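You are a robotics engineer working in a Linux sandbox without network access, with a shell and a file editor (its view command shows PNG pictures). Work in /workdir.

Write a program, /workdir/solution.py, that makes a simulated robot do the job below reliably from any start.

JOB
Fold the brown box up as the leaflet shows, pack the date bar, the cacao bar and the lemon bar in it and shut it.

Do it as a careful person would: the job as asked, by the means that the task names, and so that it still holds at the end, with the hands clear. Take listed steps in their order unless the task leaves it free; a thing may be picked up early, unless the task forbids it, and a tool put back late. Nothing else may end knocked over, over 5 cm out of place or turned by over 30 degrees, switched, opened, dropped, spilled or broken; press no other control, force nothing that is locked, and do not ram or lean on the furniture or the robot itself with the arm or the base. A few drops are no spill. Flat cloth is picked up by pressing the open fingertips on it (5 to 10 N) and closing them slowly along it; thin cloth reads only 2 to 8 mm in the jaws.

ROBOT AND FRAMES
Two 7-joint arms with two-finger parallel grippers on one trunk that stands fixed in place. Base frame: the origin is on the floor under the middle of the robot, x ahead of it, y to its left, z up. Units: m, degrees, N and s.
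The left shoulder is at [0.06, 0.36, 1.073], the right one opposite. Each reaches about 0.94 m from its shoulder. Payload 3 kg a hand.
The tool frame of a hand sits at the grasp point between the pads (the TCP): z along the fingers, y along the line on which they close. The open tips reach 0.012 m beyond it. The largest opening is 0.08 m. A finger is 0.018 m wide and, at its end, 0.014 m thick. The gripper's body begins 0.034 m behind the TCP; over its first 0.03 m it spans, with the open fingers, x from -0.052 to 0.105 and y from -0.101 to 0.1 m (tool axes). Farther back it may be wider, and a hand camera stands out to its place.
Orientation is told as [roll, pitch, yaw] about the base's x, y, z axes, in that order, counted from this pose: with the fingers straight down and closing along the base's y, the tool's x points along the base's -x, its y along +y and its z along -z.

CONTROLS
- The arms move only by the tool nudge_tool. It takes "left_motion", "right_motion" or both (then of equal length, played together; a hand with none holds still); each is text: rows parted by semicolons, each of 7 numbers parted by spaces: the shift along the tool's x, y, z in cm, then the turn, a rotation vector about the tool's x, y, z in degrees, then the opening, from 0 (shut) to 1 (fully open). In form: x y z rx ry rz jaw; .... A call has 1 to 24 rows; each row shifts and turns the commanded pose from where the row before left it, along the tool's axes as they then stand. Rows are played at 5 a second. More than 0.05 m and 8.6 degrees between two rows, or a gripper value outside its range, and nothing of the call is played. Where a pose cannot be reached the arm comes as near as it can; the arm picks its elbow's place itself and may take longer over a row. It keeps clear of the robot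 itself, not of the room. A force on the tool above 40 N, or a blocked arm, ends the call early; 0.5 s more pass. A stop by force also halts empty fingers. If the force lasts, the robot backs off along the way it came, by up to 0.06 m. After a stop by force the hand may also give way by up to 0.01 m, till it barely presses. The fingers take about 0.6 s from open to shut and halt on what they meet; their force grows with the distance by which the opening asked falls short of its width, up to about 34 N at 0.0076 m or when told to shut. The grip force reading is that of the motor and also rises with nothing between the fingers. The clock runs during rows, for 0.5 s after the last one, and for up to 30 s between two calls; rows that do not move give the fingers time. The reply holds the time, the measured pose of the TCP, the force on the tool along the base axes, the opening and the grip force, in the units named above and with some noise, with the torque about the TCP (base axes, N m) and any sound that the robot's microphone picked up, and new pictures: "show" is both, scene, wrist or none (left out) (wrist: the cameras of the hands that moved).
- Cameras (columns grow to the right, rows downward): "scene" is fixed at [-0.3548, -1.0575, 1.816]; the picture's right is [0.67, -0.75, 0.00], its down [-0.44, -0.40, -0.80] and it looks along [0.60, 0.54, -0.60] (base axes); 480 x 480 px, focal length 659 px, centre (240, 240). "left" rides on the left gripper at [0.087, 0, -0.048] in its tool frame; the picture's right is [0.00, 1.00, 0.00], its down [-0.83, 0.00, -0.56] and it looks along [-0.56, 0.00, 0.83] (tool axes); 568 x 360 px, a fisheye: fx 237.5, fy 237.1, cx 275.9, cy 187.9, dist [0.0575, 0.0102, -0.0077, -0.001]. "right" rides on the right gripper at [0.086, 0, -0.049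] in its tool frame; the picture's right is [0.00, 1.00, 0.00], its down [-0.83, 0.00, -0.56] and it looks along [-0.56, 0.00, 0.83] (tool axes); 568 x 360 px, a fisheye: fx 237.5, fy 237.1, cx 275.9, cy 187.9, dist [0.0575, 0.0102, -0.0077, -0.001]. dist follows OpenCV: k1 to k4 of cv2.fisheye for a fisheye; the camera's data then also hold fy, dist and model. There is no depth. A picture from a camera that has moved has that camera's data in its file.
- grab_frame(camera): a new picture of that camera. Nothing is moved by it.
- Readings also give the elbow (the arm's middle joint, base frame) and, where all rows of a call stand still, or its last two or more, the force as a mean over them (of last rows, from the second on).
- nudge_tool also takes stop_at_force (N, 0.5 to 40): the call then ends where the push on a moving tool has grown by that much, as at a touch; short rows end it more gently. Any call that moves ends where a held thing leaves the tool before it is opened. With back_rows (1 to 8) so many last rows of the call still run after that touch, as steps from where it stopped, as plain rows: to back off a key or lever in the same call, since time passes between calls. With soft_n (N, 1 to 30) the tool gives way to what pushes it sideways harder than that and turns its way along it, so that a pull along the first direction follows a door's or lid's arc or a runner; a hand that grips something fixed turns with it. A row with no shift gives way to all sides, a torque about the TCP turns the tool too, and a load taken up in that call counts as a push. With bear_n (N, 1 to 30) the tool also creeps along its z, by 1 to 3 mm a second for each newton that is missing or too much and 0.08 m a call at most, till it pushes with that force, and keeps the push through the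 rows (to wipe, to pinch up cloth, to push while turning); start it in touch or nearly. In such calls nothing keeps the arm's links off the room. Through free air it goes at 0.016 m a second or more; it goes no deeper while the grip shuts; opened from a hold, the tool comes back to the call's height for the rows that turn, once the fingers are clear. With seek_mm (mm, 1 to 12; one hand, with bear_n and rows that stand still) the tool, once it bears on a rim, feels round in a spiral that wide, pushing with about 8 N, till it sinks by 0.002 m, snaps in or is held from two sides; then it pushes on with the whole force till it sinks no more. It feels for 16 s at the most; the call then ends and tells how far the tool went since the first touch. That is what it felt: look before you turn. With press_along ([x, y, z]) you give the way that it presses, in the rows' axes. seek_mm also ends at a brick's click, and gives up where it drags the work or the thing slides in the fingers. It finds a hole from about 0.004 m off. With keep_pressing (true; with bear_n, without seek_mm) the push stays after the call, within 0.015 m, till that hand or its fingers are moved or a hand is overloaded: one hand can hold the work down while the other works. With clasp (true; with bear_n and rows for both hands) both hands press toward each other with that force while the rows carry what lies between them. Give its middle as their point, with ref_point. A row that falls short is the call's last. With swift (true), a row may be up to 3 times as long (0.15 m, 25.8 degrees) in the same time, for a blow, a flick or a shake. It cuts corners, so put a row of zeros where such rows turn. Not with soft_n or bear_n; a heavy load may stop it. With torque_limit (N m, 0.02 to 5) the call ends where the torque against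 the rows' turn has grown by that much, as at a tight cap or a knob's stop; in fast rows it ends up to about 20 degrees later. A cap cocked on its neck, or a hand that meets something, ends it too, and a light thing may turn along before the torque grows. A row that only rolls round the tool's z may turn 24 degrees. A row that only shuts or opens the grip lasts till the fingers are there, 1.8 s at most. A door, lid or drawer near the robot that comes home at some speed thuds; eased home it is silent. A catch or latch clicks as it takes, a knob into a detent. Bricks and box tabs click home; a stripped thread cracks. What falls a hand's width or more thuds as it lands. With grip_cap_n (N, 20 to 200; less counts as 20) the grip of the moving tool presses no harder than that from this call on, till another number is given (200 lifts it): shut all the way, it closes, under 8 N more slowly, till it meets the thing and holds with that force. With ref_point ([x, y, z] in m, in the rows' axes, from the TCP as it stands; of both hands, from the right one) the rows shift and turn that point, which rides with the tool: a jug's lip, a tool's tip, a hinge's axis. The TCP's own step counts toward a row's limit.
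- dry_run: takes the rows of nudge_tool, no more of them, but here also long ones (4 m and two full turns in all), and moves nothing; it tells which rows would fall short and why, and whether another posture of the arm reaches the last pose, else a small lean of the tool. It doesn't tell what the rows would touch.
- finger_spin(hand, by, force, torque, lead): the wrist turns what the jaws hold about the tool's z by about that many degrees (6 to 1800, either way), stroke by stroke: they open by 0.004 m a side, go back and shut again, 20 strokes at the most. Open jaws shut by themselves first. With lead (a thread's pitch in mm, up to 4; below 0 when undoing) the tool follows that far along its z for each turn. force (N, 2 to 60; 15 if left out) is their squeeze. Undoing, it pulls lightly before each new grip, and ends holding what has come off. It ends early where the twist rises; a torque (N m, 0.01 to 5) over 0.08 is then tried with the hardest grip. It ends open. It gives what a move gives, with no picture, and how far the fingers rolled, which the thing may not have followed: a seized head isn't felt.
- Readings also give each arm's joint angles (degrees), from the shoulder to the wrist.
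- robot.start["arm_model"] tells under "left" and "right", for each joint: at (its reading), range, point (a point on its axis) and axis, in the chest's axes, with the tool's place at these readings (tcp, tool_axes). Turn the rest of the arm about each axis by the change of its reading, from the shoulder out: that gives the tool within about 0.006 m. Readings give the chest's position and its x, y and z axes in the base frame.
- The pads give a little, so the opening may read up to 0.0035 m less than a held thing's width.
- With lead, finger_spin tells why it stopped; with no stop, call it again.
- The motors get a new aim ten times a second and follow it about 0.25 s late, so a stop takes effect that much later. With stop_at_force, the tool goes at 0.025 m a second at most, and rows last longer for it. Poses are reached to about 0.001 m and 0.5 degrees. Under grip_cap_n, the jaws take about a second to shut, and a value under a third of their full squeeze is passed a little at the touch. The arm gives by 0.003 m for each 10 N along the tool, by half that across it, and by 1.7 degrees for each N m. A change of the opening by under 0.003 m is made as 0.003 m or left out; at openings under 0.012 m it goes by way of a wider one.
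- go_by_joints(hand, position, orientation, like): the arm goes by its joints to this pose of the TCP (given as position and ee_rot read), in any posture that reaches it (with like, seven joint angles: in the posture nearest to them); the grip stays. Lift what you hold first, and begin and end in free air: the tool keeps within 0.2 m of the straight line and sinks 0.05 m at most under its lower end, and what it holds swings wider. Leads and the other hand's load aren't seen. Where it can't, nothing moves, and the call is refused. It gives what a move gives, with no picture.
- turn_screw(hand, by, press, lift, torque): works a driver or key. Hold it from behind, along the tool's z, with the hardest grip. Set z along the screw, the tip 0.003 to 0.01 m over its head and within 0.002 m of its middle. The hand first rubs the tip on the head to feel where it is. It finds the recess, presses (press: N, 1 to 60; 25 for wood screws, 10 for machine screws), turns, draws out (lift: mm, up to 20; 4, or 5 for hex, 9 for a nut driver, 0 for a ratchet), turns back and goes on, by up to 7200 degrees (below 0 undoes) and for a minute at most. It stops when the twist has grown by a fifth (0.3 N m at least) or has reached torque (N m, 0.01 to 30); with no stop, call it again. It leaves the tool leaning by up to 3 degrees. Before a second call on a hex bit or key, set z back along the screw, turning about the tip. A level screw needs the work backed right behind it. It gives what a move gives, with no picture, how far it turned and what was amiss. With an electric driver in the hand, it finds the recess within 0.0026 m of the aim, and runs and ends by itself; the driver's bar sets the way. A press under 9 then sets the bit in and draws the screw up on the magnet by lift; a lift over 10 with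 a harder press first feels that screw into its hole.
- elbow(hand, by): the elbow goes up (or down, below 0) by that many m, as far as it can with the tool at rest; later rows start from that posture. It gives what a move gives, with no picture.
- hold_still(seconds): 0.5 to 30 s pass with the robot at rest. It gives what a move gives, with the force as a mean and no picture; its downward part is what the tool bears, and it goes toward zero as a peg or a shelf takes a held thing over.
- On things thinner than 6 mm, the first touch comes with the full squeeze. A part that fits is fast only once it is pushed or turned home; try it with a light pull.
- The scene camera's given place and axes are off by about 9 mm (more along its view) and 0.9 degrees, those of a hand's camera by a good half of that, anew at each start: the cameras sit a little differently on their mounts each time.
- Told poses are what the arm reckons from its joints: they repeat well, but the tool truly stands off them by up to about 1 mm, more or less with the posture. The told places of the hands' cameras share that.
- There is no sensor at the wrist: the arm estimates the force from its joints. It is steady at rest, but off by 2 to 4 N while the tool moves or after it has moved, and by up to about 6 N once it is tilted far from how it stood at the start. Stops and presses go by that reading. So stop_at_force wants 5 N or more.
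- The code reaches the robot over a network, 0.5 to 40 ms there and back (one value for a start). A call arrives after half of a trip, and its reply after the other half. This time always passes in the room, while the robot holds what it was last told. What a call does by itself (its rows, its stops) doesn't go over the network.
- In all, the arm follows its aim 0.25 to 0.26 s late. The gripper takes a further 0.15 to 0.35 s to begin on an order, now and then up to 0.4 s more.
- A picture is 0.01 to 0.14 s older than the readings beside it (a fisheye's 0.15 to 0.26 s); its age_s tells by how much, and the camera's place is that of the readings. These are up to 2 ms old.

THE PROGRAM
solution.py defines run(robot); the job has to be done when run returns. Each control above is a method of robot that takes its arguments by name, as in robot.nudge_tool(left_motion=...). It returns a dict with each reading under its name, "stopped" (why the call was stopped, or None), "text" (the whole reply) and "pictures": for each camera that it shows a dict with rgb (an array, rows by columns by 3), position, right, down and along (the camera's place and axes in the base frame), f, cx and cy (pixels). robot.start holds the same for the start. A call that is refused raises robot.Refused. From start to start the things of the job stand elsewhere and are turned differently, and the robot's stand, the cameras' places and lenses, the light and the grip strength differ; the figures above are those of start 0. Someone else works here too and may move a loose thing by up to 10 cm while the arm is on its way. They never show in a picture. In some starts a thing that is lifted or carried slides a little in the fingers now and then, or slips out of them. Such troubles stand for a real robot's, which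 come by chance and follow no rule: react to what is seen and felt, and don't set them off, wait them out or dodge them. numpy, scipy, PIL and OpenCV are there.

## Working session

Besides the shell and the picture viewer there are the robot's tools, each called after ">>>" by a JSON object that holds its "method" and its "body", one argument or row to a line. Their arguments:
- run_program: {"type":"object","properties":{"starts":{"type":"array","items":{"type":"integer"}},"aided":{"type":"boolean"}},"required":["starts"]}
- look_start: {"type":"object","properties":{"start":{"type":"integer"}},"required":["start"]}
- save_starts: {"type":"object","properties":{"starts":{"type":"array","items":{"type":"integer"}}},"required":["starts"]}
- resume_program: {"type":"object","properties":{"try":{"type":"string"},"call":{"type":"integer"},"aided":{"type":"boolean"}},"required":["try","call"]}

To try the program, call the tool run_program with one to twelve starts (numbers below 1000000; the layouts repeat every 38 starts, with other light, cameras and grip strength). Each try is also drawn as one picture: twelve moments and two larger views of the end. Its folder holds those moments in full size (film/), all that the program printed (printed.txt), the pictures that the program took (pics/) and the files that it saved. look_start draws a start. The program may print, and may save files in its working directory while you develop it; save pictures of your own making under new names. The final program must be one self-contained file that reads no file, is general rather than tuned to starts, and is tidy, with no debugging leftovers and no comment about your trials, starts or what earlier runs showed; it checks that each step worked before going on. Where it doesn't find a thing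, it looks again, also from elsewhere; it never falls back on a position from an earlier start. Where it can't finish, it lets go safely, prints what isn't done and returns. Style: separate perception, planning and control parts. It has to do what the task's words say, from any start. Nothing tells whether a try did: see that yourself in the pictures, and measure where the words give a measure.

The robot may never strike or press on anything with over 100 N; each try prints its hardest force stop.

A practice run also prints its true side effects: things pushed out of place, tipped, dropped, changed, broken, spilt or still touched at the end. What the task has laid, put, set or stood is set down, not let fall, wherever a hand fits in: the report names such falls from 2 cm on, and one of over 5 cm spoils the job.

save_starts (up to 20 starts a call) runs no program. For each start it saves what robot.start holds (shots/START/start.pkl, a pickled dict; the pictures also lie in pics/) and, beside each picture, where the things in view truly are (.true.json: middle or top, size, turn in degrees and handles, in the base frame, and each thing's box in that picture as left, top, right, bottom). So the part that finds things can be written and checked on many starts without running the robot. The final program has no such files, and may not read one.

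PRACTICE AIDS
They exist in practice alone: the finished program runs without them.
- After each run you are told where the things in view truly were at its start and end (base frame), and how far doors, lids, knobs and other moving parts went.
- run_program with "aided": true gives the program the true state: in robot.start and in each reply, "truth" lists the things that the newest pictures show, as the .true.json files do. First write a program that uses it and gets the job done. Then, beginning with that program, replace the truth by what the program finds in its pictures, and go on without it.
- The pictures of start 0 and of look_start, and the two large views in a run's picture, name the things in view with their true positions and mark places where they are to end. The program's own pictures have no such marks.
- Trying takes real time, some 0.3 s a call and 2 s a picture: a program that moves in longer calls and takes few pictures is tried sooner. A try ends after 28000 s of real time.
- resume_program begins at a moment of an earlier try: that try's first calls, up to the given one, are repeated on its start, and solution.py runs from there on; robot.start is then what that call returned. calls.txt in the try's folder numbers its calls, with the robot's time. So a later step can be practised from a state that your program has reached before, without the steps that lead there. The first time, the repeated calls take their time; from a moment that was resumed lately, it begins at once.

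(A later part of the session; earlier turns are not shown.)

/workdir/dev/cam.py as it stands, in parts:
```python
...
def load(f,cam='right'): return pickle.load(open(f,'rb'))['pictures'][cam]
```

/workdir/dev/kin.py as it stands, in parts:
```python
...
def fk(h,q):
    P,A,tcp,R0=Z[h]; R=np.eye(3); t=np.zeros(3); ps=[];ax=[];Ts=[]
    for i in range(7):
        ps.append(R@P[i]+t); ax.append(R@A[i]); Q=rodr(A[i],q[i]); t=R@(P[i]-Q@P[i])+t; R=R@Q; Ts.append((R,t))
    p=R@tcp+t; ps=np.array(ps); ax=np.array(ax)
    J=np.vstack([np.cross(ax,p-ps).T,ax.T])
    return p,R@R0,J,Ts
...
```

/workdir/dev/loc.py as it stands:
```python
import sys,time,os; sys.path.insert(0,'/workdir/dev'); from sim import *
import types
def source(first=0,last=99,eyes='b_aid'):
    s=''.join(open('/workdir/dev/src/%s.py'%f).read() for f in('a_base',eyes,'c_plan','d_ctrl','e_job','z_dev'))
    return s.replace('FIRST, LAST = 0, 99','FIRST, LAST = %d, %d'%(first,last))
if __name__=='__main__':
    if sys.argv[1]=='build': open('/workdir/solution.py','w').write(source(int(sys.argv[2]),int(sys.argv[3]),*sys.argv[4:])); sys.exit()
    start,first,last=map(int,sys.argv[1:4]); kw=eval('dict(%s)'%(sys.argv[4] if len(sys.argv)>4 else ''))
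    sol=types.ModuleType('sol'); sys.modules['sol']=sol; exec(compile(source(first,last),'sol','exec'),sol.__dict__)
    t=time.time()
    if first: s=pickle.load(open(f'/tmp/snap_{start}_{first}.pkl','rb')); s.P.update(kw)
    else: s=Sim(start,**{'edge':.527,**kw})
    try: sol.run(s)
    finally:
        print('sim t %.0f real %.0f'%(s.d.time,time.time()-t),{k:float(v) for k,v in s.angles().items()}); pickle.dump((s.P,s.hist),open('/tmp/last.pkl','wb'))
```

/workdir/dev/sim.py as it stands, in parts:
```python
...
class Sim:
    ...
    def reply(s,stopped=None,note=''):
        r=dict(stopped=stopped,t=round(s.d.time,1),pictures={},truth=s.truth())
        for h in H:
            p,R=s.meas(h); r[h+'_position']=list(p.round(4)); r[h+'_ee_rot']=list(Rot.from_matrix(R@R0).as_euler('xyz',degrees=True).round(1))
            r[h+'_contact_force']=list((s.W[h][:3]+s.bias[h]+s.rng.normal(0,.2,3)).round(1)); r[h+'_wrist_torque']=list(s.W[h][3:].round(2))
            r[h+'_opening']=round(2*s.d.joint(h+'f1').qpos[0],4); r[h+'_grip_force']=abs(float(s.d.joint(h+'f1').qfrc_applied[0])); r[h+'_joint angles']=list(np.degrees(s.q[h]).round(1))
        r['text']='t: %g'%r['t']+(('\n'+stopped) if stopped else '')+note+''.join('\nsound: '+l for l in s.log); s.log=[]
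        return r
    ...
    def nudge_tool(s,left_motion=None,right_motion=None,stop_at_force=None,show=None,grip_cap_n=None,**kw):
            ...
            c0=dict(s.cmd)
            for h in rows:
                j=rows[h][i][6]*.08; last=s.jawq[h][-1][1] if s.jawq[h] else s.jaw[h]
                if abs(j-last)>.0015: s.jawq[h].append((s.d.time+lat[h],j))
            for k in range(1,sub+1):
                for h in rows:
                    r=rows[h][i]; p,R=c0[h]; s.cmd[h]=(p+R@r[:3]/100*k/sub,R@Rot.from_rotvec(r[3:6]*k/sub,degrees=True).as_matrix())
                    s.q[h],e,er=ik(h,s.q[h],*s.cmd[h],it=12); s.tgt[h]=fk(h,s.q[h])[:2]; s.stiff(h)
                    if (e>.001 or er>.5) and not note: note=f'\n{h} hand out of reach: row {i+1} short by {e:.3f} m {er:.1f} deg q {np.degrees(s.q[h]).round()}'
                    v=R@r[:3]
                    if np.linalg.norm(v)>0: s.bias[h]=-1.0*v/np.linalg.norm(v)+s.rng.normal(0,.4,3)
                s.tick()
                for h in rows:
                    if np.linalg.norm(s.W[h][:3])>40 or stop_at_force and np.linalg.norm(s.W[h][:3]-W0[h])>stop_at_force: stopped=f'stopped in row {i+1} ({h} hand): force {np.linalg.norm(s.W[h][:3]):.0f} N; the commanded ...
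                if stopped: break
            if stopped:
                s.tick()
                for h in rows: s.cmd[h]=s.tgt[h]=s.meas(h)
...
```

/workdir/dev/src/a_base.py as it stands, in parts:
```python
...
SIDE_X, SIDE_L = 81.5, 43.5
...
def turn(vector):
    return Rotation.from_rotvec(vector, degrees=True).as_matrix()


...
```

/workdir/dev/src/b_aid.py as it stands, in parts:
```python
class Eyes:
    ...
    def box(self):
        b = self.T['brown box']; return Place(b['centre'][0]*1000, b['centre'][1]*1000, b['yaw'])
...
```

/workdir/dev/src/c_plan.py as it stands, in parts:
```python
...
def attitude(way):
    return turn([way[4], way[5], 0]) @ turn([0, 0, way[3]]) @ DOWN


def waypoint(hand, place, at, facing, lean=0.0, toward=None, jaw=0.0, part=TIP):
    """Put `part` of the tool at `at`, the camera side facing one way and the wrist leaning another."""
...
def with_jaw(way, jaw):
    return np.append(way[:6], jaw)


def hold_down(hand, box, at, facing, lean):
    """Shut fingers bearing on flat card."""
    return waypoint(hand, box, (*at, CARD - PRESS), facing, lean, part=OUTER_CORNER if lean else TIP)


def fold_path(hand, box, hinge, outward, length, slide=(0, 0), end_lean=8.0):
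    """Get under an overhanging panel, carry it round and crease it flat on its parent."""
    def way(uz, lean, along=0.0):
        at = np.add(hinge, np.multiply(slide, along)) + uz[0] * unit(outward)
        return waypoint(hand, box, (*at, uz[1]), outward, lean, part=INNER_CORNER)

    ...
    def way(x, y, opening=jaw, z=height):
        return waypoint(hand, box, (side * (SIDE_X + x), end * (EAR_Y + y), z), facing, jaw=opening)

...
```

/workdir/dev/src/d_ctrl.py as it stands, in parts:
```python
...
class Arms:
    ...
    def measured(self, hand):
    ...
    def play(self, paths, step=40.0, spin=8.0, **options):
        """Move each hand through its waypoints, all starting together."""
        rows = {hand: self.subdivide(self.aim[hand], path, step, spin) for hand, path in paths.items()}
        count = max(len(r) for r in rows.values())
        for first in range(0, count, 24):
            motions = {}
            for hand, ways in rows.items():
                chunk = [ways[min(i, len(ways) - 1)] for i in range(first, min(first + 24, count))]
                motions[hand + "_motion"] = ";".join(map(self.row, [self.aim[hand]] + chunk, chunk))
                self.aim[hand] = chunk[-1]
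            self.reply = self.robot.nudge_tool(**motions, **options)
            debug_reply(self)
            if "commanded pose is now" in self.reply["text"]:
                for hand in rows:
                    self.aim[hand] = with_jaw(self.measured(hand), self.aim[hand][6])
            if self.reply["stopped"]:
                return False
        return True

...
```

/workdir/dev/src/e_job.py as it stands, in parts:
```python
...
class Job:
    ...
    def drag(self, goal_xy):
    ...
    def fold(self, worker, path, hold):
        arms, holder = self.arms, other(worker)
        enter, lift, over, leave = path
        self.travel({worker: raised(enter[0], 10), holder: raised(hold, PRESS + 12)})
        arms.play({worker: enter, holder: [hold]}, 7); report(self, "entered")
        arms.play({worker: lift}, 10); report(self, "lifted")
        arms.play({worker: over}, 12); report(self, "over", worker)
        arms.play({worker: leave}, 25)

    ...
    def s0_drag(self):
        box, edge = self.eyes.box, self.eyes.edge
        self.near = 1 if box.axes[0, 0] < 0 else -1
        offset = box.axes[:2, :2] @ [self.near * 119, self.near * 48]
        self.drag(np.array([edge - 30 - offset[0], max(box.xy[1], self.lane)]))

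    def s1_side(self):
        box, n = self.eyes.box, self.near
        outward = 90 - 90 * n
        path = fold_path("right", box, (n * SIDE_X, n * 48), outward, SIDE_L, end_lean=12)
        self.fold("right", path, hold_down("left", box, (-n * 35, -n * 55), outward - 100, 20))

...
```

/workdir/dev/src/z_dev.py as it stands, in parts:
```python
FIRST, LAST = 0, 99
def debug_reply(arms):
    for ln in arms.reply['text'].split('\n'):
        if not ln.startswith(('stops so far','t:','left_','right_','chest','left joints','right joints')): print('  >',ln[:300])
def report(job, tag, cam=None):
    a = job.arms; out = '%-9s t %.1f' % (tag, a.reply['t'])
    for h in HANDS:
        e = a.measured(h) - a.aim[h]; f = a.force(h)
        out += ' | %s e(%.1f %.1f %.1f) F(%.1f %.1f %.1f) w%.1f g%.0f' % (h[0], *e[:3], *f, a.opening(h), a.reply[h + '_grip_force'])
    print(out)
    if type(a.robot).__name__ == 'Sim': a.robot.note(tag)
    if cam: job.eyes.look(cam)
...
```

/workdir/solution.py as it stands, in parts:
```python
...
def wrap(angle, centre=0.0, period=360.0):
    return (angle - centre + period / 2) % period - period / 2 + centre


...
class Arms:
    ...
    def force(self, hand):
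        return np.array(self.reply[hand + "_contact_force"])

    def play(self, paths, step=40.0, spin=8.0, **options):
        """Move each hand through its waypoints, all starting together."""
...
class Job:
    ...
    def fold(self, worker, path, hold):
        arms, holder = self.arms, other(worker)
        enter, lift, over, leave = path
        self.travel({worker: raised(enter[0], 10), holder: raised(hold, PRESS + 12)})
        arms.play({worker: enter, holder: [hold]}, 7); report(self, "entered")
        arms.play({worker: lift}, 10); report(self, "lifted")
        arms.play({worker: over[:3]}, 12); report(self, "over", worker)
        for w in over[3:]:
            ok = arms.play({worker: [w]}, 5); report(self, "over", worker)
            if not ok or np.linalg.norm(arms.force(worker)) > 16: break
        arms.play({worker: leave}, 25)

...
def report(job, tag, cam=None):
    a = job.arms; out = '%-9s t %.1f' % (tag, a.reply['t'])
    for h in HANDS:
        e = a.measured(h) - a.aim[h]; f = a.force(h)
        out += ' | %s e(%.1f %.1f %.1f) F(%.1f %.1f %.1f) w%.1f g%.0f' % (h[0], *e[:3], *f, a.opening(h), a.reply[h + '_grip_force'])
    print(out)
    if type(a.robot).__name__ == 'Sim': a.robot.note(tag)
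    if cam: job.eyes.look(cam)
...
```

>>> {"method": "run_program", "body": {
  "starts": [1,37],
  "aided": true
}}

```text
start 1: the program ran to its end; ended at 53 s after 47 calls; force stops 0; side effects: none; picture: runs/014_start1/film.png
truly, at the start (base frame, m): brown box middle [0.642, -0.163, 0.741], turned 176.0 degrees; date bar middle [0.613, 0.154, 0.749], turned 143.0 degrees; brown box inside top [0.642, -0.164, 0.743], turned 176.0 degrees; cacao bar middle [0.695, 0.129, 0.749], turned 174.0 degrees; lemon bar middle [0.808, 0.141, 0.749], turned -93.0 degrees; brown box right side middle [0.539, -0.156, 0.741], turned to 0.0 degrees (shut 90.0, open 0.0); pothos cutting middle [0.669, 0.285, 0.824], turned -20.0 degrees; brown box right front ear middle [0.546, -0.061, 0.741], turned to -0.0 degrees (shut 90.0, open 0.0); brown box right back ear middle [0.533, -0.248, 0.741], turned to 0.0 degrees (shut 90.0, open 0.0); pothos cutting middle [0.723, 0.285, 0.824], turned 20.0 degrees; brown box front wall middle [0.648, -0.07, 0.741], turned to -0.0 degrees (shut 90.0, open 0.0); brown box back wall middle [0.636, -0.256, 0.741], turned to -0.0 degrees (shut 90.0, open 0.0); brown box wall top middle [0.65, -0.045, 0.741], turned to -0.0 degrees (shut 90.0, open 0.0); glass tube middle [0.669, 0.375, 0.813], turned -90.0 degrees; brown box inner wall middle [0.652, -0.02, 0.741], turned to 0.0 degrees (shut 90.0, open 0.0); brown box right lid wing middle [0.537, -0.34, 0.741], turned to 0.0 degrees (shut 90.0, open 0.0)
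truly, at the end (base frame, m): brown box middle [0.628, -0.162, 0.742], turned 176.0 degrees; date bar middle [0.613, 0.154, 0.749], turned 143.0 degrees; brown box inside top [0.628, -0.164, 0.743], turned 176.0 degrees; cacao bar middle [0.695, 0.129, 0.749], turned 174.0 degrees; lemon bar middle [0.808, 0.141, 0.749], turned -93.0 degrees; brown box right back ear middle [0.52, -0.248, 0.742], turned to 0.2 degrees (shut 90.0, open 0.0); brown box back wall middle [0.622, -0.256, 0.741], turned to -0.0 degrees (shut 90.0, open 0.0); brown box front wall middle [0.634, -0.069, 0.742], turned to 0.0 degrees (shut 90.0, open 0.0); brown box wall top middle [0.636, -0.045, 0.742], turned to 0.0 degrees (shut 90.0, open 0.0); brown box right lid wing middle [0.523, -0.34, 0.742], turned to 0.0 degrees (shut 90.0, open 0.0); brown box left front ear middle [0.737, -0.074, 0.742], turned to 0.0 degrees (shut 90.0, open 0.0); brown box lid middle [0.617, -0.343, 0.742], turned to 0.0 degrees (shut 90.0, open 0.0); brown box inner wall middle [0.637, -0.02, 0.742], turned to -0.0 degrees (shut 90.0, open 0.0); brown box right side middle [0.525, -0.156, 0.742], turned to 0.1 degrees (shut 90.0, open 0.0); brown box left side middle [0.731, -0.169, 0.742], turned to 0.1 degrees (shut 90.0, open 0.0); brown box right front ear middle [0.532, -0.061, 0.742], turned to 0.0 degrees (shut 90.0, open 0.0)
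truly, parts that move: brown box right side turns from 90 (shut) to 0 (open) degrees: 0 at the start, 0 to 0.1 on the way, 0.1 at the end; brown box right front ear turns from 90 (shut) to 0 (open) degrees: -0 at the start, -0 to -0 on the way, 0 at the end; brown box right back ear turns from 90 (shut) to 0 (open) degrees: 0 at the start, 0 to 0.2 on the way, 0.2 at the end; brown box front wall turns from 90 (shut) to 0 (open) degrees: -0 at the start, -0 to -0 on the way, 0 at the end; brown box back wall turns from 90 (shut) to 0 (open) degrees: -0 at the start, -0 to -0 on the way, -0 at the end; brown box wall top turns from 90 (shut) to 0 (open) degrees: -0 at the start, -0 to -0 on the way, 0 at the end; brown box inner wall turns from 90 (shut) to 0 (open) degrees: 0 at the start, 0 to 0 on the way, -0 at the end; brown box right lid wing turns from 90 (shut) to 0 (open) degrees: 0 at the start, 0 to 0 on the way, 0 at the end
er      t 17.0 | l e(1.9 -0.7 9.9) F(-5.7 3.0 17.9) w0.0 g34 | r e(-14.4 1.1 7.9) F(-0.5 0.4 -0.5) w0.0 g33
    SEE [0.628, -0.163, 0.741] 176.0 0 {}
over      t 18.1 | l e(1.9 -0.7 9.9) F(-4.9 2.5 17.0) w0.0 g34 | r e(-14.0 1.1 7.7) F(-0.9 -0.2 2.7) w0.0 g32
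    SEE [0.628, -0.163, 0.741] 176.0 0 {}
over      t 19.1 | l e(2.0 -0.7 9.9) F(-5.1 2.6 17.7) w0.0 g34 | r e(-14.1 1.3 7.5) F(-1.1 -0.6 -0.1) w0.0 g32
    SEE [0.628, -0.163, 0.741] 176.0 0 {}
over      t 20.2 | l e(2.0 -0.8 9.9) F(-4.7 3.1 17.2) w0.0 g34 | r e(-14.4 1.2 7.3) F(-1.0 -1.1 0.9) w0.0 g32
    SEE [0.628, -0.163, 0.741] 176.0 0 {}
over      t 21.4 | l e(2.1 -0.8 9.9) F(-4.5 1.2 16.9) w0.0 g34 | r e(-14.6 0.8 7.6) F(-0.3 -1.7 0.5) w0.0 g32
    SEE [0.629, -0.163, 0.741] 176.0 0 {}
over      t 22.5 | l e(2.1 -0.8 9.9) F(-4.1 2.0 16.8) w0.0 g34 | r e(-14.2 0.8 8.5) F(0.1 0.0 2.1) w0.0 g32
    SEE [0.629, -0.163, 0.741] 176.0 0 {}
== s2_turn
gripped   t 30.0 | l e(0.0 0.6 -1.0) F(-0.7 -0.1 -0.6) w0.0 g34 | r e(-14.3 1.0 7.7) F(-1.0 -1.2 1.6) w0.0 g34
carried   t 33.4 | l e(-0.2 0.3 -0.9) F(-0.5 0.4 -1.9) w0.0 g34 | r e(-14.0 0.9 8.0) F(-0.9 -1.3 1.2) w0.0 g34
    SEE [0.628, -0.162, 0.742] 176.0 0 {}
== s3_side
  > left hand out of reach, approached as far as the arm can: row 9 (row 9: the arm is stretched; short by 0.021 m and 5.0 degrees)
entered   t 42.6 | l e(-79.9 102.9 44.4) F(-0.2 1.1 0.1) w0.0 g34 | r e(-33.9 -63.5 62.5) F(-0.3 -0.8 0.5) w0.0 g30
lifted    t 44.3 | l e(-82.5 80.6 37.6) F(0.0 1.2 -0.5) w0.0 g34 | r e(-33.9 -63.5 62.5) F(-0.2 -0.7 0.6) w0.0 g31
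over      t 46.0 | l e(-64.9 70.5 25.4) F(0.3 0.6 -0.1) w0.0 g34 | r e(-33.9 -63.4 62.5) F(-1.1 -1.1 0.9) w0.0 g30
    SEE [0.628, -0.162, 0.742] 176.0 0 {}
over      t 47.2 | l e(-58.7 68.0 21.6) F(-0.5 0.4 0.1) w0.0 g34 | r e(-33.9 -63.5 62.5) F(-1.0 -0.9 0.8) w0.0 g30
    SEE [0.628, -0.162, 0.742] 176.0 0 {}
over      t 48.3 | l e(-52.1 65.6 18.1) F(-0.5 2.2 1.4) w0.0 g34 | r e(-33.9 -63.5 62.5) F(-1.0 -0.8 0.8) w0.0 g30
    SEE [0.628, -0.162, 0.742] 176.0 0 {}
over      t 49.5 | l e(-48.6 62.0 15.6) F(-1.0 1.2 0.9) w0.0 g35 | r e(-33.9 -63.5 62.5) F(-1.0 -0.3 0.7) w0.0 g30
    SEE [0.628, -0.162, 0.742] 176.0 0 {}
over      t 50.6 | l e(-46.8 61.5 14.6) F(-0.8 0.7 1.8) w0.0 g34 | r e(-34.0 -63.5 62.5) F(-1.3 -0.5 0.5) w0.0 g30
    SEE [0.628, -0.162, 0.742] 176.0 0 {}
over      t 51.8 | l e(-42.9 62.8 15.8) F(6.1 3.8 4.7) w0.0 g34 | r e(-36.8 -64.4 60.1) F(-6.5 -3.3 -3.4) w0.0 g31
    SEE [0.628, -0.162, 0.742] 176.0 0 {}

start 37: the program ran to its end; ended at 55 s after 46 calls; force stops 0; side effects: none; picture: runs/014_start37/film.png
truly, at the start (base frame, m): brown box middle [0.693, -0.139, 0.741], turned -147.0 degrees; date bar middle [0.611, 0.066, 0.749], turned -129.0 degrees; brown box inside top [0.694, -0.14, 0.743], turned -147.0 degrees; cacao bar middle [0.712, 0.155, 0.749], turned -22.0 degrees; lemon bar middle [0.867, 0.188, 0.749], turned -70.0 degrees; pothos cutting middle [0.669, 0.285, 0.824], turned -20.0 degrees; pothos cutting middle [0.723, 0.285, 0.824], turned 20.0 degrees; glass tube middle [0.669, 0.375, 0.813], turned -90.0 degrees; glass tube middle [0.723, 0.375, 0.813], turned -90.0 degrees; pothos cutting middle [0.777, 0.285, 0.824], turned -5.0 degrees; cutting holder middle [0.75, 0.285, 0.777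], turned -90.0 degrees; glass tube middle [0.777, 0.375, 0.813], turned -90.0 degrees; brown box right side middle [0.606, -0.195, 0.741], turned to 0.0 degrees (shut 90.0, open 0.0); brown box right front ear middle [0.555, -0.115, 0.741], turned to -0.0 degrees (shut 90.0, open 0.0); pothos cutting middle [0.831, 0.285, 0.824], turned 10.0 degrees; tube holder middle [0.75, 0.375, 0.755], turned -90.0 degrees
truly, at the end (base frame, m): brown box middle [0.597, -0.14, 0.741], turned -150.0 degrees; date bar middle [0.596, 0.085, 0.749], turned -136.0 degrees; brown box inside top [0.598, -0.141, 0.743], turned -150.0 degrees; cacao bar middle [0.712, 0.155, 0.749], turned -22.0 degrees; lemon bar middle [0.867, 0.188, 0.749], turned -70.0 degrees; brown box right side middle [0.507, -0.191, 0.742], turned to 0.2 degrees (shut 90.0, open 0.0); brown box back wall middle [0.643, -0.221, 0.742], turned to -0.0 degrees (shut 90.0, open 0.0); brown box right back ear middle [0.554, -0.271, 0.742], turned to 0.2 degrees (shut 90.0, open 0.0); brown box left side middle [0.687, -0.089, 0.742], turned to 0.2 degrees (shut 90.0, open 0.0); brown box left back ear middle [0.732, -0.169, 0.742], turned to 0.2 degrees (shut 90.0, open 0.0); brown box left front ear middle [0.639, -0.006, 0.742], turned to 0.0 degrees (shut 90.0, open 0.0); brown box front wall middle [0.551, -0.059, 0.742], turned to 0.0 degrees (shut 90.0, open 0.0); brown box right front ear middle [0.46, -0.108, 0.742], turned to 0.0 degrees (shut 90.0, open 0.0); brown box lid middle [0.687, -0.297, 0.741], turned to 0.0 degrees (shut 90.0, open 0.0); brown box right lid wing middle [0.607, -0.346, 0.742], turned to 0.0 degrees (shut 90.0, open 0.0); brown box wall top middle [0.538, -0.037, 0.742], turned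 to 0.1 degrees (shut 90.0, open 0.0)
truly, parts that move: brown box right side turns from 90 (shut) to 0 (open) degrees: 0 at the start, 0 to 0.2 on the way, 0.2 at the end; brown box right front ear turns from 90 (shut) to 0 (open) degrees: -0 at the start, -0 to -0 on the way, 0 at the end; brown box back wall turns from 90 (shut) to 0 (open) degrees: -0 at the start, -0 to 0.1 on the way, -0 at the end; brown box left side turns from 90 (shut) to 0 (open) degrees: 0 at the start, 0 to 0.2 on the way, 0.2 at the end; brown box right back ear turns from 90 (shut) to 0 (open) degrees: 0 at the start, 0 to 0.2 on the way, 0.2 at the end; brown box left back ear turns from 90 (shut) to 0 (open) degrees: 0 at the start, 0 to 0.2 on the way, 0.2 at the end; brown box front wall turns from 90 (shut) to 0 (open) degrees: -0 at the start, -0 to -0 on the way, 0 at the end; brown box wall top turns from 90 (shut) to 0 (open) degrees: -0 at the start, -0 to 0.1 on the way, 0.1 at the end
.0 g16
    SEE [0.597, -0.14, 0.741] -150.0 0 {}
over      t 19.7 | l e(0.3 -0.8 10.0) F(-1.5 2.4 8.6) w0.0 g18 | r e(-10.8 -7.5 44.3) F(-0.5 0.8 -1.2) w0.0 g17
    SEE [0.597, -0.14, 0.741] -150.0 0 {}
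over      t 20.6 | l e(0.3 -0.8 10.0) F(-1.9 1.7 8.5) w0.0 g18 | r e(-10.7 -7.4 44.1) F(0.0 -1.0 -0.5) w0.0 g17
    SEE [0.597, -0.14, 0.741] -150.0 0 {}
over      t 21.8 | l e(0.3 -0.8 10.0) F(-1.7 1.3 8.2) w0.0 g19 | r e(-10.6 -7.6 43.3) F(-0.1 0.2 -1.9) w0.0 g17
    SEE [0.597, -0.14, 0.741] -150.0 0 {}
over      t 22.9 | l e(0.3 -0.8 10.0) F(-1.6 1.8 8.3) w0.0 g18 | r e(-10.6 -7.2 43.9) F(-0.5 -0.5 0.1) w0.0 g17
    SEE [0.597, -0.14, 0.741] -150.0 0 {}
over      t 24.0 | l e(0.3 -0.8 10.0) F(-1.5 1.4 8.4) w0.0 g18 | r e(-11.0 -7.3 43.0) F(0.4 0.0 -0.3) w0.0 g17
    SEE [0.597, -0.14, 0.741] -150.0 0 {}
== s2_turn
gripped   t 31.4 | l e(-0.1 -0.5 6.2) F(0.6 1.5 0.9) w0.0 g19 | r e(-10.7 -7.2 43.4) F(-0.4 -0.5 0.1) w0.0 g18
carried   t 33.9 | l e(-0.2 -0.5 6.3) F(0.5 1.2 1.1) w0.0 g18 | r e(-11.0 -7.0 43.8) F(-0.9 1.3 1.9) w0.0 g18
    SEE [0.597, -0.14, 0.741] -150.0 0 {}
== s3_side
  > left hand out of reach, approached as far as the arm can: row 1 (row 1: the arm is stretched; short by 0.01 m and 0.0 degrees)
  > left hand out of reach, approached as far as the arm can: row 7 (row 7: the arm is stretched; short by 0.007 m and 0.0 degrees)
entered   t 44.2 | l e(8.5 8.7 61.9) F(-0.5 -0.5 0.9) w0.0 g18 | r e(-10.7 -7.3 85.1) F(-0.5 1.6 -1.1) w0.0 g18
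lifted    t 45.9 | l e(8.0 9.4 61.2) F(0.3 -0.2 0.8) w0.0 g18 | r e(-10.7 -7.3 85.0) F(0.1 -0.7 -0.3) w0.0 g17
over      t 47.6 | l e(8.3 8.7 61.2) F(0.0 0.1 0.5) w0.0 g18 | r e(-10.7 -7.3 85.0) F(0.0 0.0 -0.3) w0.0 g17
    SEE [0.597, -0.14, 0.741] -150.0 0 {}
over      t 48.7 | l e(8.1 9.7 61.3) F(-0.7 0.4 1.7) w0.0 g18 | r e(-10.8 -7.4 85.1) F(-0.1 0.4 0.1) w0.0 g18
    SEE [0.597, -0.14, 0.741] -150.0 0 {}
over      t 49.8 | l e(7.7 8.7 61.6) F(0.5 0.3 0.3) w0.0 g18 | r e(-10.7 -7.4 85.0) F(-0.1 0.9 -0.3) w0.0 g18
    SEE [0.597, -0.14, 0.741] -150.0 0 {}
over      t 51.0 | l e(8.3 9.4 62.3) F(0.1 0.1 1.3) w0.0 g18 | r e(-10.7 -7.3 85.0) F(-1.2 2.1 -0.8) w0.0 g18
    SEE [0.597, -0.14, 0.741] -150.0 0 {}
over      t 52.1 | l e(8.0 9.1 61.3) F(0.8 0.9 1.7) w0.0 g18 | r e(-10.8 -7.3 85.1) F(-0.1 1.5 -0.5) w0.0 g17
    SEE [0.597, -0.14, 0.741] -150.0 0 {}
over      t 53.2 | l e(8.3 9.4 61.9) F(-0.3 1.3 0.4) w0.0 g18 | r e(-10.6 -7.3 85.0) F(0.0 1.5 -0.5) w0.0 g18
    SEE [0.597, -0.14, 0.741] -150.0 0 {}
```

```bash
cd /workdir; head -12 runs/014_start1/printed.txt | cut -c1-330; echo; head -14 runs/014_start37/printed.txt| cut -c1-330
```

```text
== s0_drag
dragged   t 6.5 | l e(0.0 0.4 -0.6) F(-0.4 1.9 -0.1) w80.0 g0 | r e(3.1 0.3 6.0) F(2.9 0.0 12.8) w80.0 g0
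    SEE [0.627, -0.162, 0.741] 176.0 0 {}
== s1_side
  > right hand out of reach, approached as far as the arm can: row 7 (row 7: joint 6 at its end (1 is at the shoulder); short by 0.007 m and 0.0 degrees)
entered   t 14.2 | l e(1.8 -0.7 9.9) F(-5.4 2.6 17.1) w0.0 g34 | r e(-14.1 0.9 8.1) F(-0.1 0.3 -0.3) w0.0 g32
lifted    t 15.9 | l e(1.8 -0.7 9.9) F(-5.4 3.0 17.7) w0.0 g35 | r e(-14.7 0.9 8.3) F(-0.7 -0.8 -0.8) w0.0 g32
over      t 17.0 | l e(1.9 -0.7 9.9) F(-5.7 3.0 17.9) w0.0 g34 | r e(-14.4 1.1 7.9) F(-0.5 0.4 -0.5) w0.0 g33
    SEE [0.628, -0.163, 0.741] 176.0 0 {}
over      t 18.1 | l e(1.9 -0.7 9.9) F(-4.9 2.5 17.0) w0.0 g34 | r e(-14.0 1.1 7.7) F(-0.9 -0.2 2.7) w0.0 g32
    SEE [0.628, -0.163, 0.741] 176.0 0 {}
over      t 19.1 | l e(2.0 -0.7 9.9) F(-5.1 2.6 17.7) w0.0 g34 | r e(-14.1 1.3 7.5) F(-1.1 -0.6 -0.1) w0.0 g32

== s0_drag
dragged   t 9.1 | l e(-0.3 -0.1 0.0) F(-0.3 -0.1 0.1) w80.0 g0 | r e(4.4 0.1 6.1) F(3.7 -0.2 9.3) w80.0 g0
    SEE [0.597, -0.14, 0.741] -150.0 0 {}
== s1_side
  > right hand out of reach, approached as far as the arm can: row 3 (row 3: joint 6 at its end (1 is at the shoulder); short by 0.007 m and 0.0 degrees)
  > right hand out of reach, approached as far as the arm can: row 2 (row 2: joint 6 at its end (1 is at the shoulder); short by 0.007 m and 0.0 degrees)
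entered   t 15.8 | l e(0.2 -0.7 10.0) F(-1.6 2.2 8.1) w0.0 g18 | r e(-11.1 -7.4 43.9) F(-0.1 -0.8 0.0) w0.0 g17
lifted    t 17.7 | l e(0.2 -0.7 10.0) F(-0.8 1.7 7.1) w0.0 g18 | r e(-10.9 -7.0 44.0) F(-2.5 -0.4 -1.8) w0.0 g17
over      t 18.8 | l e(0.3 -0.8 10.0) F(-2.3 2.2 9.1) w0.0 g18 | r e(-10.2 -6.3 44.3) F(-1.7 -0.8 -0.5) w0.0 g16
    SEE [0.597, -0.14, 0.741] -150.0 0 {}
over      t 19.7 | l e(0.3 -0.8 10.0) F(-1.5 2.4 8.6) w0.0 g18 | r e(-10.8 -7.5 44.3) F(-0.5 0.8 -1.2) w0.0 g17
    SEE [0.597, -0.14, 0.741] -150.0 0 {}
over      t 20.6 | l e(0.3 -0.8 10.0) F(-1.9 1.7 8.5) w0.0 g18 | r e(-10.7 -7.4 44.1) F(0.0 -1.0 -0.5) w0.0 g17
    SEE [0.597, -0.14, 0.741] -150.0 0 {}
```

View /workdir/runs/014_start1/film.png

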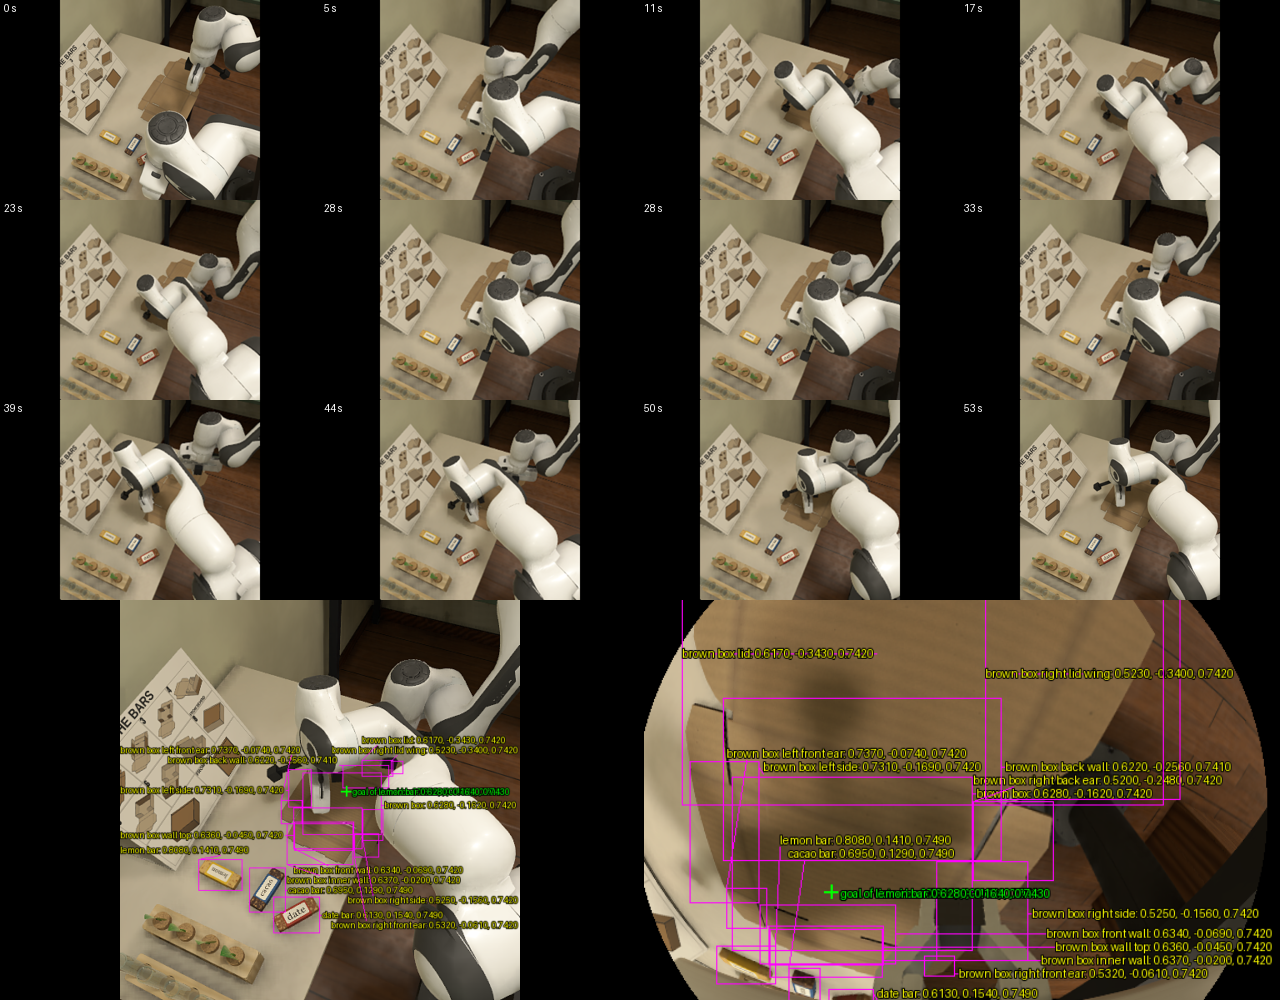

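```bash
cd /workdir; cat > dev/reach.py <<'E'
import sys; sys.path.insert(0,'/workdir/dev')
from kin import *
import types,loc
sol=types.ModuleType('sol'); exec(loc.source(),sol.__dict__)
import kin
def solve(h,way,q3=0.):
    q=np.radians([10 if h=='right' else 30,30,q3,120,0,30,0.]); p=way[:3]/1000+[0,0,.74]; R=sol.attitude(way)
    idx=[0,1,3,4,5,6]; p0,R0,_,_=fk(h,q); rv=Rot.from_matrix(sol.turn([0,0,-way[3]])@np.eye(3)).as_rotvec()
    for t in list(np.linspace(0,1,12))+[1]*15:
        w=way.copy(); w[3:6]*=t; R=sol.attitude(w); pt=p0+(p-p0)*min(1,2*t)
        for _ in range(3):
            pc,Rc,J,_=fk(h,q); e=np.r_[pt-pc,Rot.from_matrix(R@Rc.T).as_rotvec()]; Jf=J[:,idx]
            dq=Jf.T@np.linalg.solve(Jf@Jf.T+1e-4*np.eye(6),e); dq*=min(1,.3/np.abs(dq).max()) if np.abs(dq).max()>0 else 1; q[idx]+=dq
    return np.degrees(q).round(),np.linalg.norm(e[:3])*1000
if __name__=='__main__':
    np.set_printoptions(suppress=True,linewidth=160)
    for h in('right','left'):
        for x,y in((490,-210),(490,-120),(430,-200),(370,-200),(490,-330)):
            for z,lean in((-15,30),(45,30),(90,30),(90,15),(-15,22)):
                print(h,x,y,z,lean,*solve(h,sol.waypoint(h,sol.ROOM,(x,y,z),180,lean)))
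E
python3 dev/reach.py; python3 -c "
import json;d=json.load(open('/workdir/runs/011_start1/pics/'+sorted(__import__('os').listdir('/workdir/runs/011_start1/pics'))[20].replace('.png','.json')));print(d)" | cut -c1-600
```

```text
right 490 -210 -15 30 [  18.   30.    0.  134. -147.   16.  163.] 4.08865160135725e-13
right 490 -210 45 30 [  15.   20.    0.  139. -136.   11.  150.] 9.58672921001521e-13
right 490 -210 90 30 [  13.   12.    0.  143. -123.    8.  135.] 5.985173094038516e-13
right 490 -210 90 15 [ 13.  10.   0. 151. -45.   5.  57.] 2.0206364052201327e-13
right 490 -210 -15 22 [  13.   32.    0.  131. -132.    7.  145.] 3.387999773988765e-13
right 490 -120 -15 30 [  27.   33.    0.  130. -126.   16.  151.] 1.2412670766236365e-13
right 490 -120 45 30 [  26.   23.    0.  135. -114.   14.  137.] 2.7755575615628914e-13
right 490 -120 90 30 [  25.   15.    0.  140. -102.   12.  124.] 5.688200336284365e-13
right 490 -120 90 15 [ 26.  14.   0. 145. -40.  10.  64.] 3.4219371797089427e-13
right 490 -120 -15 22 [  23.   33.    0.  129. -109.    9.  131.] 7.870063977598499e-13
right 430 -200 -15 30 [  23.   26.    0.  143. -146.   21.  168.] 5.23691153334427e-13
right 430 -200 45 30 [  21.   15.    0.  148. -137.   15.  156.] 9.171947447016606e-13
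right 430 -200 90 30 [  18.    6.    0.  152. -125.   11.  142.] 7.550332863779065e-13
right 430 -200 90 15 [ 14.   5.   0. 158. -61.   4.  75.] 4.154074181055224e-13
right 430 -200 -15 22 [  19.   28.    0.  140. -139.   11.  157.] 1.0190492755571724e-12
right 370 -200 -15 30 [  29.   23.    0.  152. -146.   25.  174.] 6.004449063730082e-13
right 370 -200 45 30 [  26.   10.    0.  157. -137.   19.  162.] 2.5438405243138007e-13
right 370 -200 90 30 [  23.   -1.    0.  161. -126.   14.  147.] 4.335559509131367e-13
right 370 -200 90 15 [ 16.  -0.   0. 165. -75.   4.  90.] 7.776515945702112e-13
right 370 -200 -15 22 [  25.   24.    0.  148. -143.   15.  167.] 3.3306690738754696e-13
right 490 -330 -15 30 [   4.   29.    0.  137. -173.   16.  177.] 2.5438405243138007e-13
right 490 -330 45 30 [   3.   19.    0.  140. -171.    9.  173.] 1.570092458683775e-13
right 490 -330 90 30 [   1.   12.    0.  141. -165.    3.  167.] 2.5438405243138007e-13
right 490 -330 90 15 [ -2.   8.   0. 158. -31.  -1.  29.] 8.025154038416283e-13
right 490 -330 -15 22 [   2.   31.    0.  131. -169.    4.  171.] 3.510833468576701e-13
left 490 -210 -15 30 [ 55.  54.   0.  91. -57.  29. 105.] 3.554447978966673e-13
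left 490 -210 45 30 [ 55.  46.   0.  96. -53.  31. 100.] 5.23691153334427e-13
left 490 -210 90 30 [ 56.  41.   0.  98. -49.  33.  96.] 7.301351988545593e-13
left 490 -210 90 15 [ 55.  42.   0.  95. -21.  37.  71.] 1.012983452169639e-12
left 490 -210 -15 22 [ 54.  54.   0.  91. -40.  28.  89.] 5.087681048627601e-13
left 490 -120 -15 30 [ 49.  46.   0. 107. -73.  23. 117.] 1.0114613123884174e-12
left 490 -120 45 30 [ 49.  37.   0. 112. -66.  24. 109.] 4.577566798522238e-13
left 490 -120 90 30 [ 49.  31.   0. 115. -60.  26. 103.] 6.473657049138937e-13
left 490 -120 90 15 [ 49.  32.   0. 113. -25.  28.  70.] 5.551115123125783e-13
left 490 -120 -15 22 [ 48.  45.   0. 107. -54.  20.  98.] 3.885780586188048e-13
left 430 -200 -15 30 [ 59.  49.   0. 100. -62.  29. 114.] 5.578801654593729e-13
left 430 -200 45 30 [ 59.  41.   0. 105. -57.  31. 108.] 5.266250202865052e-13
left 430 -200 90 30 [ 60.  35.   0. 107. -53.  33. 104.] 3.4219371797089427e-13
left 430 -200 90 15 [ 58.  36.   0. 105. -24.  33.  77.] 5.578801654593729e-13
left 430 -200 -15 22 [ 58.  49.   0. 100. -46.  26.  99.] 1.0068810866857322e-12
left 370 -200 -15 30 [ 64.  46.   0. 106. -64.  30. 121.] 2.7194799110210365e-13
left 370 -200 45 30 [ 64.  38.   0. 110. -58.  32. 115.] 7.771561172376096e-13
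left 370 -200 90 30 [ 65.  32.   0. 112. -54.  34. 110.] 4.335559509131367e-13
left 370 -200 90 15 [ 63.  32.   0. 112. -26.  32.  84.] 2.603703785810335e-13
left 370 -200 -15 22 [ 62.  45.   0. 106. -49.  26. 106.] 3.510833468576701e-13
left 490 -330 -15 30 [ 62.  74.   0.  54. -39.  44.  89.] 6.473657049138937e-13
left 490 -330 45 30 [ 62.  65.   0.  61. -38.  46.  87.] 2.7755575615628914e-13
left 490 -330 90 30 [ 62.  60.   0.  64. -37.  48.  86.] 1.9229626863835638e-13
left 490 -330 90 15 [ 61.  64.   0.  54. -16.  56.  69.] 4.0412728104402654e-13
left 490 -330 -15 22 [ 61.  75.   0.  50. -27.  47.  78.] 3.4219371797089427e-13
{'position': [0.3914, -0.2038, 0.7132], 'right': [0.075, 0.9972, 0.0001], 'down': [0.2363, -0.0178, 0.9716], 'along': [0.9688, -0.0728, -0.2369], 'f': 237.5, 'cx': 275.9, 'cy': 187.9, 'fy': 237.1, 'dist': [0.0575, 0.0102, -0.0077, -0.001], 'model': 'fisheye', 'age_s': 0.219}
```

```bash
cd /workdir; python3 - <<'E'
import re
def sub(f,a,b):
    s=open(f).read(); assert a in s,(f,a); open(f,'w').write(s.replace(a,b))
sub('dev/src/d_ctrl.py','''            if "commanded pose is now" in self.reply["text"]:
                for hand in rows:
                    self.aim[hand] = with_jaw(self.measured(hand), self.aim[hand][6])
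''','''            text = self.reply["text"]
            for hand in rows:
                if "commanded pose is now" in text or hand + " hand out of reach" in text:
                    self.aim[hand] = with_jaw(self.measured(hand), self.aim[hand][6])
''')
sub('dev/src/z_dev.py',"a.reply[h + '_grip_force'])","a.reply[h + '_grip_force']) + (' q' + ','.join('%.0f' % v for v in a.reply[h + '_joint angles']) if JOINTS else '')")
sub('dev/src/z_dev.py',"def debug_reply","JOINTS = True\ndef debug_reply")
sub('dev/src/e_job.py','''[self.near * 119, self.near * 48]
        self.drag(np.array([edge - 30 - offset[0], max(box.xy[1], self.lane)]))''','''[self.near * 119, -self.near * 48]
        self.drag(np.array([edge - 30 - offset[0], box.xy[1]]))''')
sub('dev/src/e_job.py','''fold_path("right", box, (n * SIDE_X, n * 48), outward, SIDE_L, end_lean=12)
        self.fold("right", path, hold_down("left", box, (-n * 35, -n * 55), outward - 100, 20))''','''fold_path("left", box, (n * SIDE_X, -n * 48), outward, SIDE_L, end_lean=12)
        self.fold("left", path, hold_down("right", box, (-n * 40, n * 55), outward + 115, 15))''')
sub('dev/sim.py',"note=f'\\n{h} hand out of reach:","note=f'\\n{h} hand NEAR LIMIT:")
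E
python3 dev/loc.py 1 0 1 2>&1 | sed 's/np.float64//g' | cut -c1-260;python3 dev/loc.py 3 0 1 2>&1 | sed 's/np.float64//g' | cut -c1-260
```

```text
== s0_drag
dragged   t 6.7 | l e(0.0 0.0 -0.1) F(-0.2 1.2 0.9) w78.3 g19 q19,6,11,130,-2,44,-59 | r e(3.9 0.3 6.3) F(4.2 1.4 8.4) w80.0 g0 q16,37,1,119,-2,24,18
    SEE [(0.6215), (-0.1631), (0.7415)] 175.7 0.0 {}
== s1_side
   -- hand gap (9,) arm gap (158, 7.5) touch {} maxF 9
entered   t 15.1 | l e(-0.1 0.2 -0.3) F(-0.3 -0.4 -0.4) w-2.2 g20 q72,50,-27,112,-47,4,99 | r e(1.3 0.3 9.2) F(-2.8 -0.5 14.7) w-2.2 g20 q-7,44,18,108,4,33,-107
lifted    t 16.8 | l e(-2.2 1.7 -1.6) F(-3.3 2.5 -1.1) w-2.4 g20 q67,44,-24,112,-45,8,92 | r e(3.0 0.2 9.3) F(0.0 -0.6 13.5) w-2.3 g20 q-7,44,18,108,4,33,-107
  > stopped in row 9 (left hand): force 41 N; the commanded pose is now the measured one
over      t 19.2 | l e(0.0 0.0 0.0) F(-4.2 2.1 4.6) w-2.3 g20 q38,51,5,94,-24,27,57 | r e(4.6 -1.0 9.3) F(2.4 -1.5 13.2) w-2.4 g20 q-7,44,18,108,4,33,-107
    SEE [(0.6376), (-0.1663), (0.7415)] 171.4 0.0 {'right side': 130.3}
   -- hand gap (29, 18.7, 'left_body', 'right_body') arm gap (16, 18.7) touch {} maxF 44
sim t 21 real 8 {'right side': 70.3, 'left side': 0.1, 'right front ear': -0.0, 'left front ear': -0.0, 'right back ear': -0.0, 'left back ear': 0.0, 'front wall': 0.0, 'wall top': -0.0, 'inner wall': -0.0, 'back wall': 0.0, 'lid': -0.0, 'right lid wing': -0.0
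== s0_drag
dragged   t 9.9 | l e(-0.1 0.0 0.0) F(0.4 1.2 1.3) w80.3 g19 q23,6,7,130,-1,44,-60 | r e(4.1 0.2 6.3) F(4.4 -0.0 8.7) w80.0 g0 q6,31,1,133,-2,16,9
    SEE [(0.6109), (-0.2717), (0.7415)] 150.0 0.0 {}
== s1_side
   -- hand gap (9,) arm gap (249, 10.7) touch {} maxF 10
entered   t 17.7 | l e(-10.2 4.5 0.9) F(-21.7 12.4 8.7) w-2.2 g20 q65,55,-18,105,-7,-6,36 | r e(1.0 0.0 9.3) F(-2.3 -0.6 14.9) w-2.1 g20 q-16,37,16,122,16,21,-102
  > stopped in row 6 (left hand): force 43 N; the commanded pose is now the measured one
lifted    t 19.4 | l e(0.0 0.0 0.0) F(-1.2 -0.1 -0.1) w-2.3 g20 q63,50,-16,104,-8,-1,34 | r e(1.1 0.0 9.3) F(-2.2 -0.9 14.9) w-2.2 g20 q-16,37,16,122,16,21,-102
  > stopped in row 4 (left hand): force 42 N; the commanded pose is now the measured one
over      t 20.7 | l e(0.0 0.0 0.0) F(-0.4 -0.2 -0.8) w-2.3 g20 q61,50,-14,103,-8,2,33 | r e(1.2 0.0 9.3) F(-2.5 -0.5 14.6) w-2.2 g20 q-16,37,16,122,16,21,-102
    SEE [(0.611), (-0.2717), (0.7415)] 150.0 0.0 {}
  > stopped in row 2 (left hand): force 43 N; the commanded pose is now the measured one
   -- hand gap (9,) arm gap (82, 21.1) touch {} maxF 52
sim t 22 real 7 {'right side': -0.0, 'left side': 0.1, 'right front ear': -0.0, 'left front ear': -0.0, 'right back ear': -0.0, 'left back ear': 0.1, 'front wall': 0.0, 'wall top': -0.0, 'inner wall': -0.0, 'back wall': 0.0, 'lid': -0.0, 'right lid wing': -0.0
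```

```bash
cd /workdir; cat > dev/sub.py <<'E'
def sub(f,a,b):
    f=f if '/' in f else '/workdir/dev/src/'+f+'.py'
    s=open(f).read(); assert a in s,(f,a); open(f,'w').write(s.replace(a,b))
E
python3 - <<'E'
import sys; sys.path.insert(0,'dev'); from sub import sub
sub('e_job','''        offset = box.axes[:2, :2] @ [self.near * 119, -self.near * 48]
''','''        self.along = np.interp(wrap(box.yaw, 0, 180), [-30, 0, 20], [10, -35, -48])
        offset = box.axes[:2, :2] @ [self.near * 119, self.near * self.along]
''')
sub('e_job','edge - 30 - offset','edge - 36 - offset')
sub('e_job','(n * SIDE_X, -n * 48)','(n * SIDE_X, n * self.along)')
E
python3 dev/loc.py build 0 3; python3 - <<'E'
s=open('/workdir/solution.py').read()
s=s.replace('''        arms.play({worker: over}, 12); report(self, "over", worker)
''','''        arms.play({worker: over[:3]}, 12); report(self, "over", worker)
        for w in over[3:]:
            ok = arms.play({worker: [w]}, 5); report(self, "over", worker)
            if not ok or np.linalg.norm(arms.force(worker)) > 16: break
''')
open('/workdir/solution.py','w').write(s)
E
```

```text
(no output)
```

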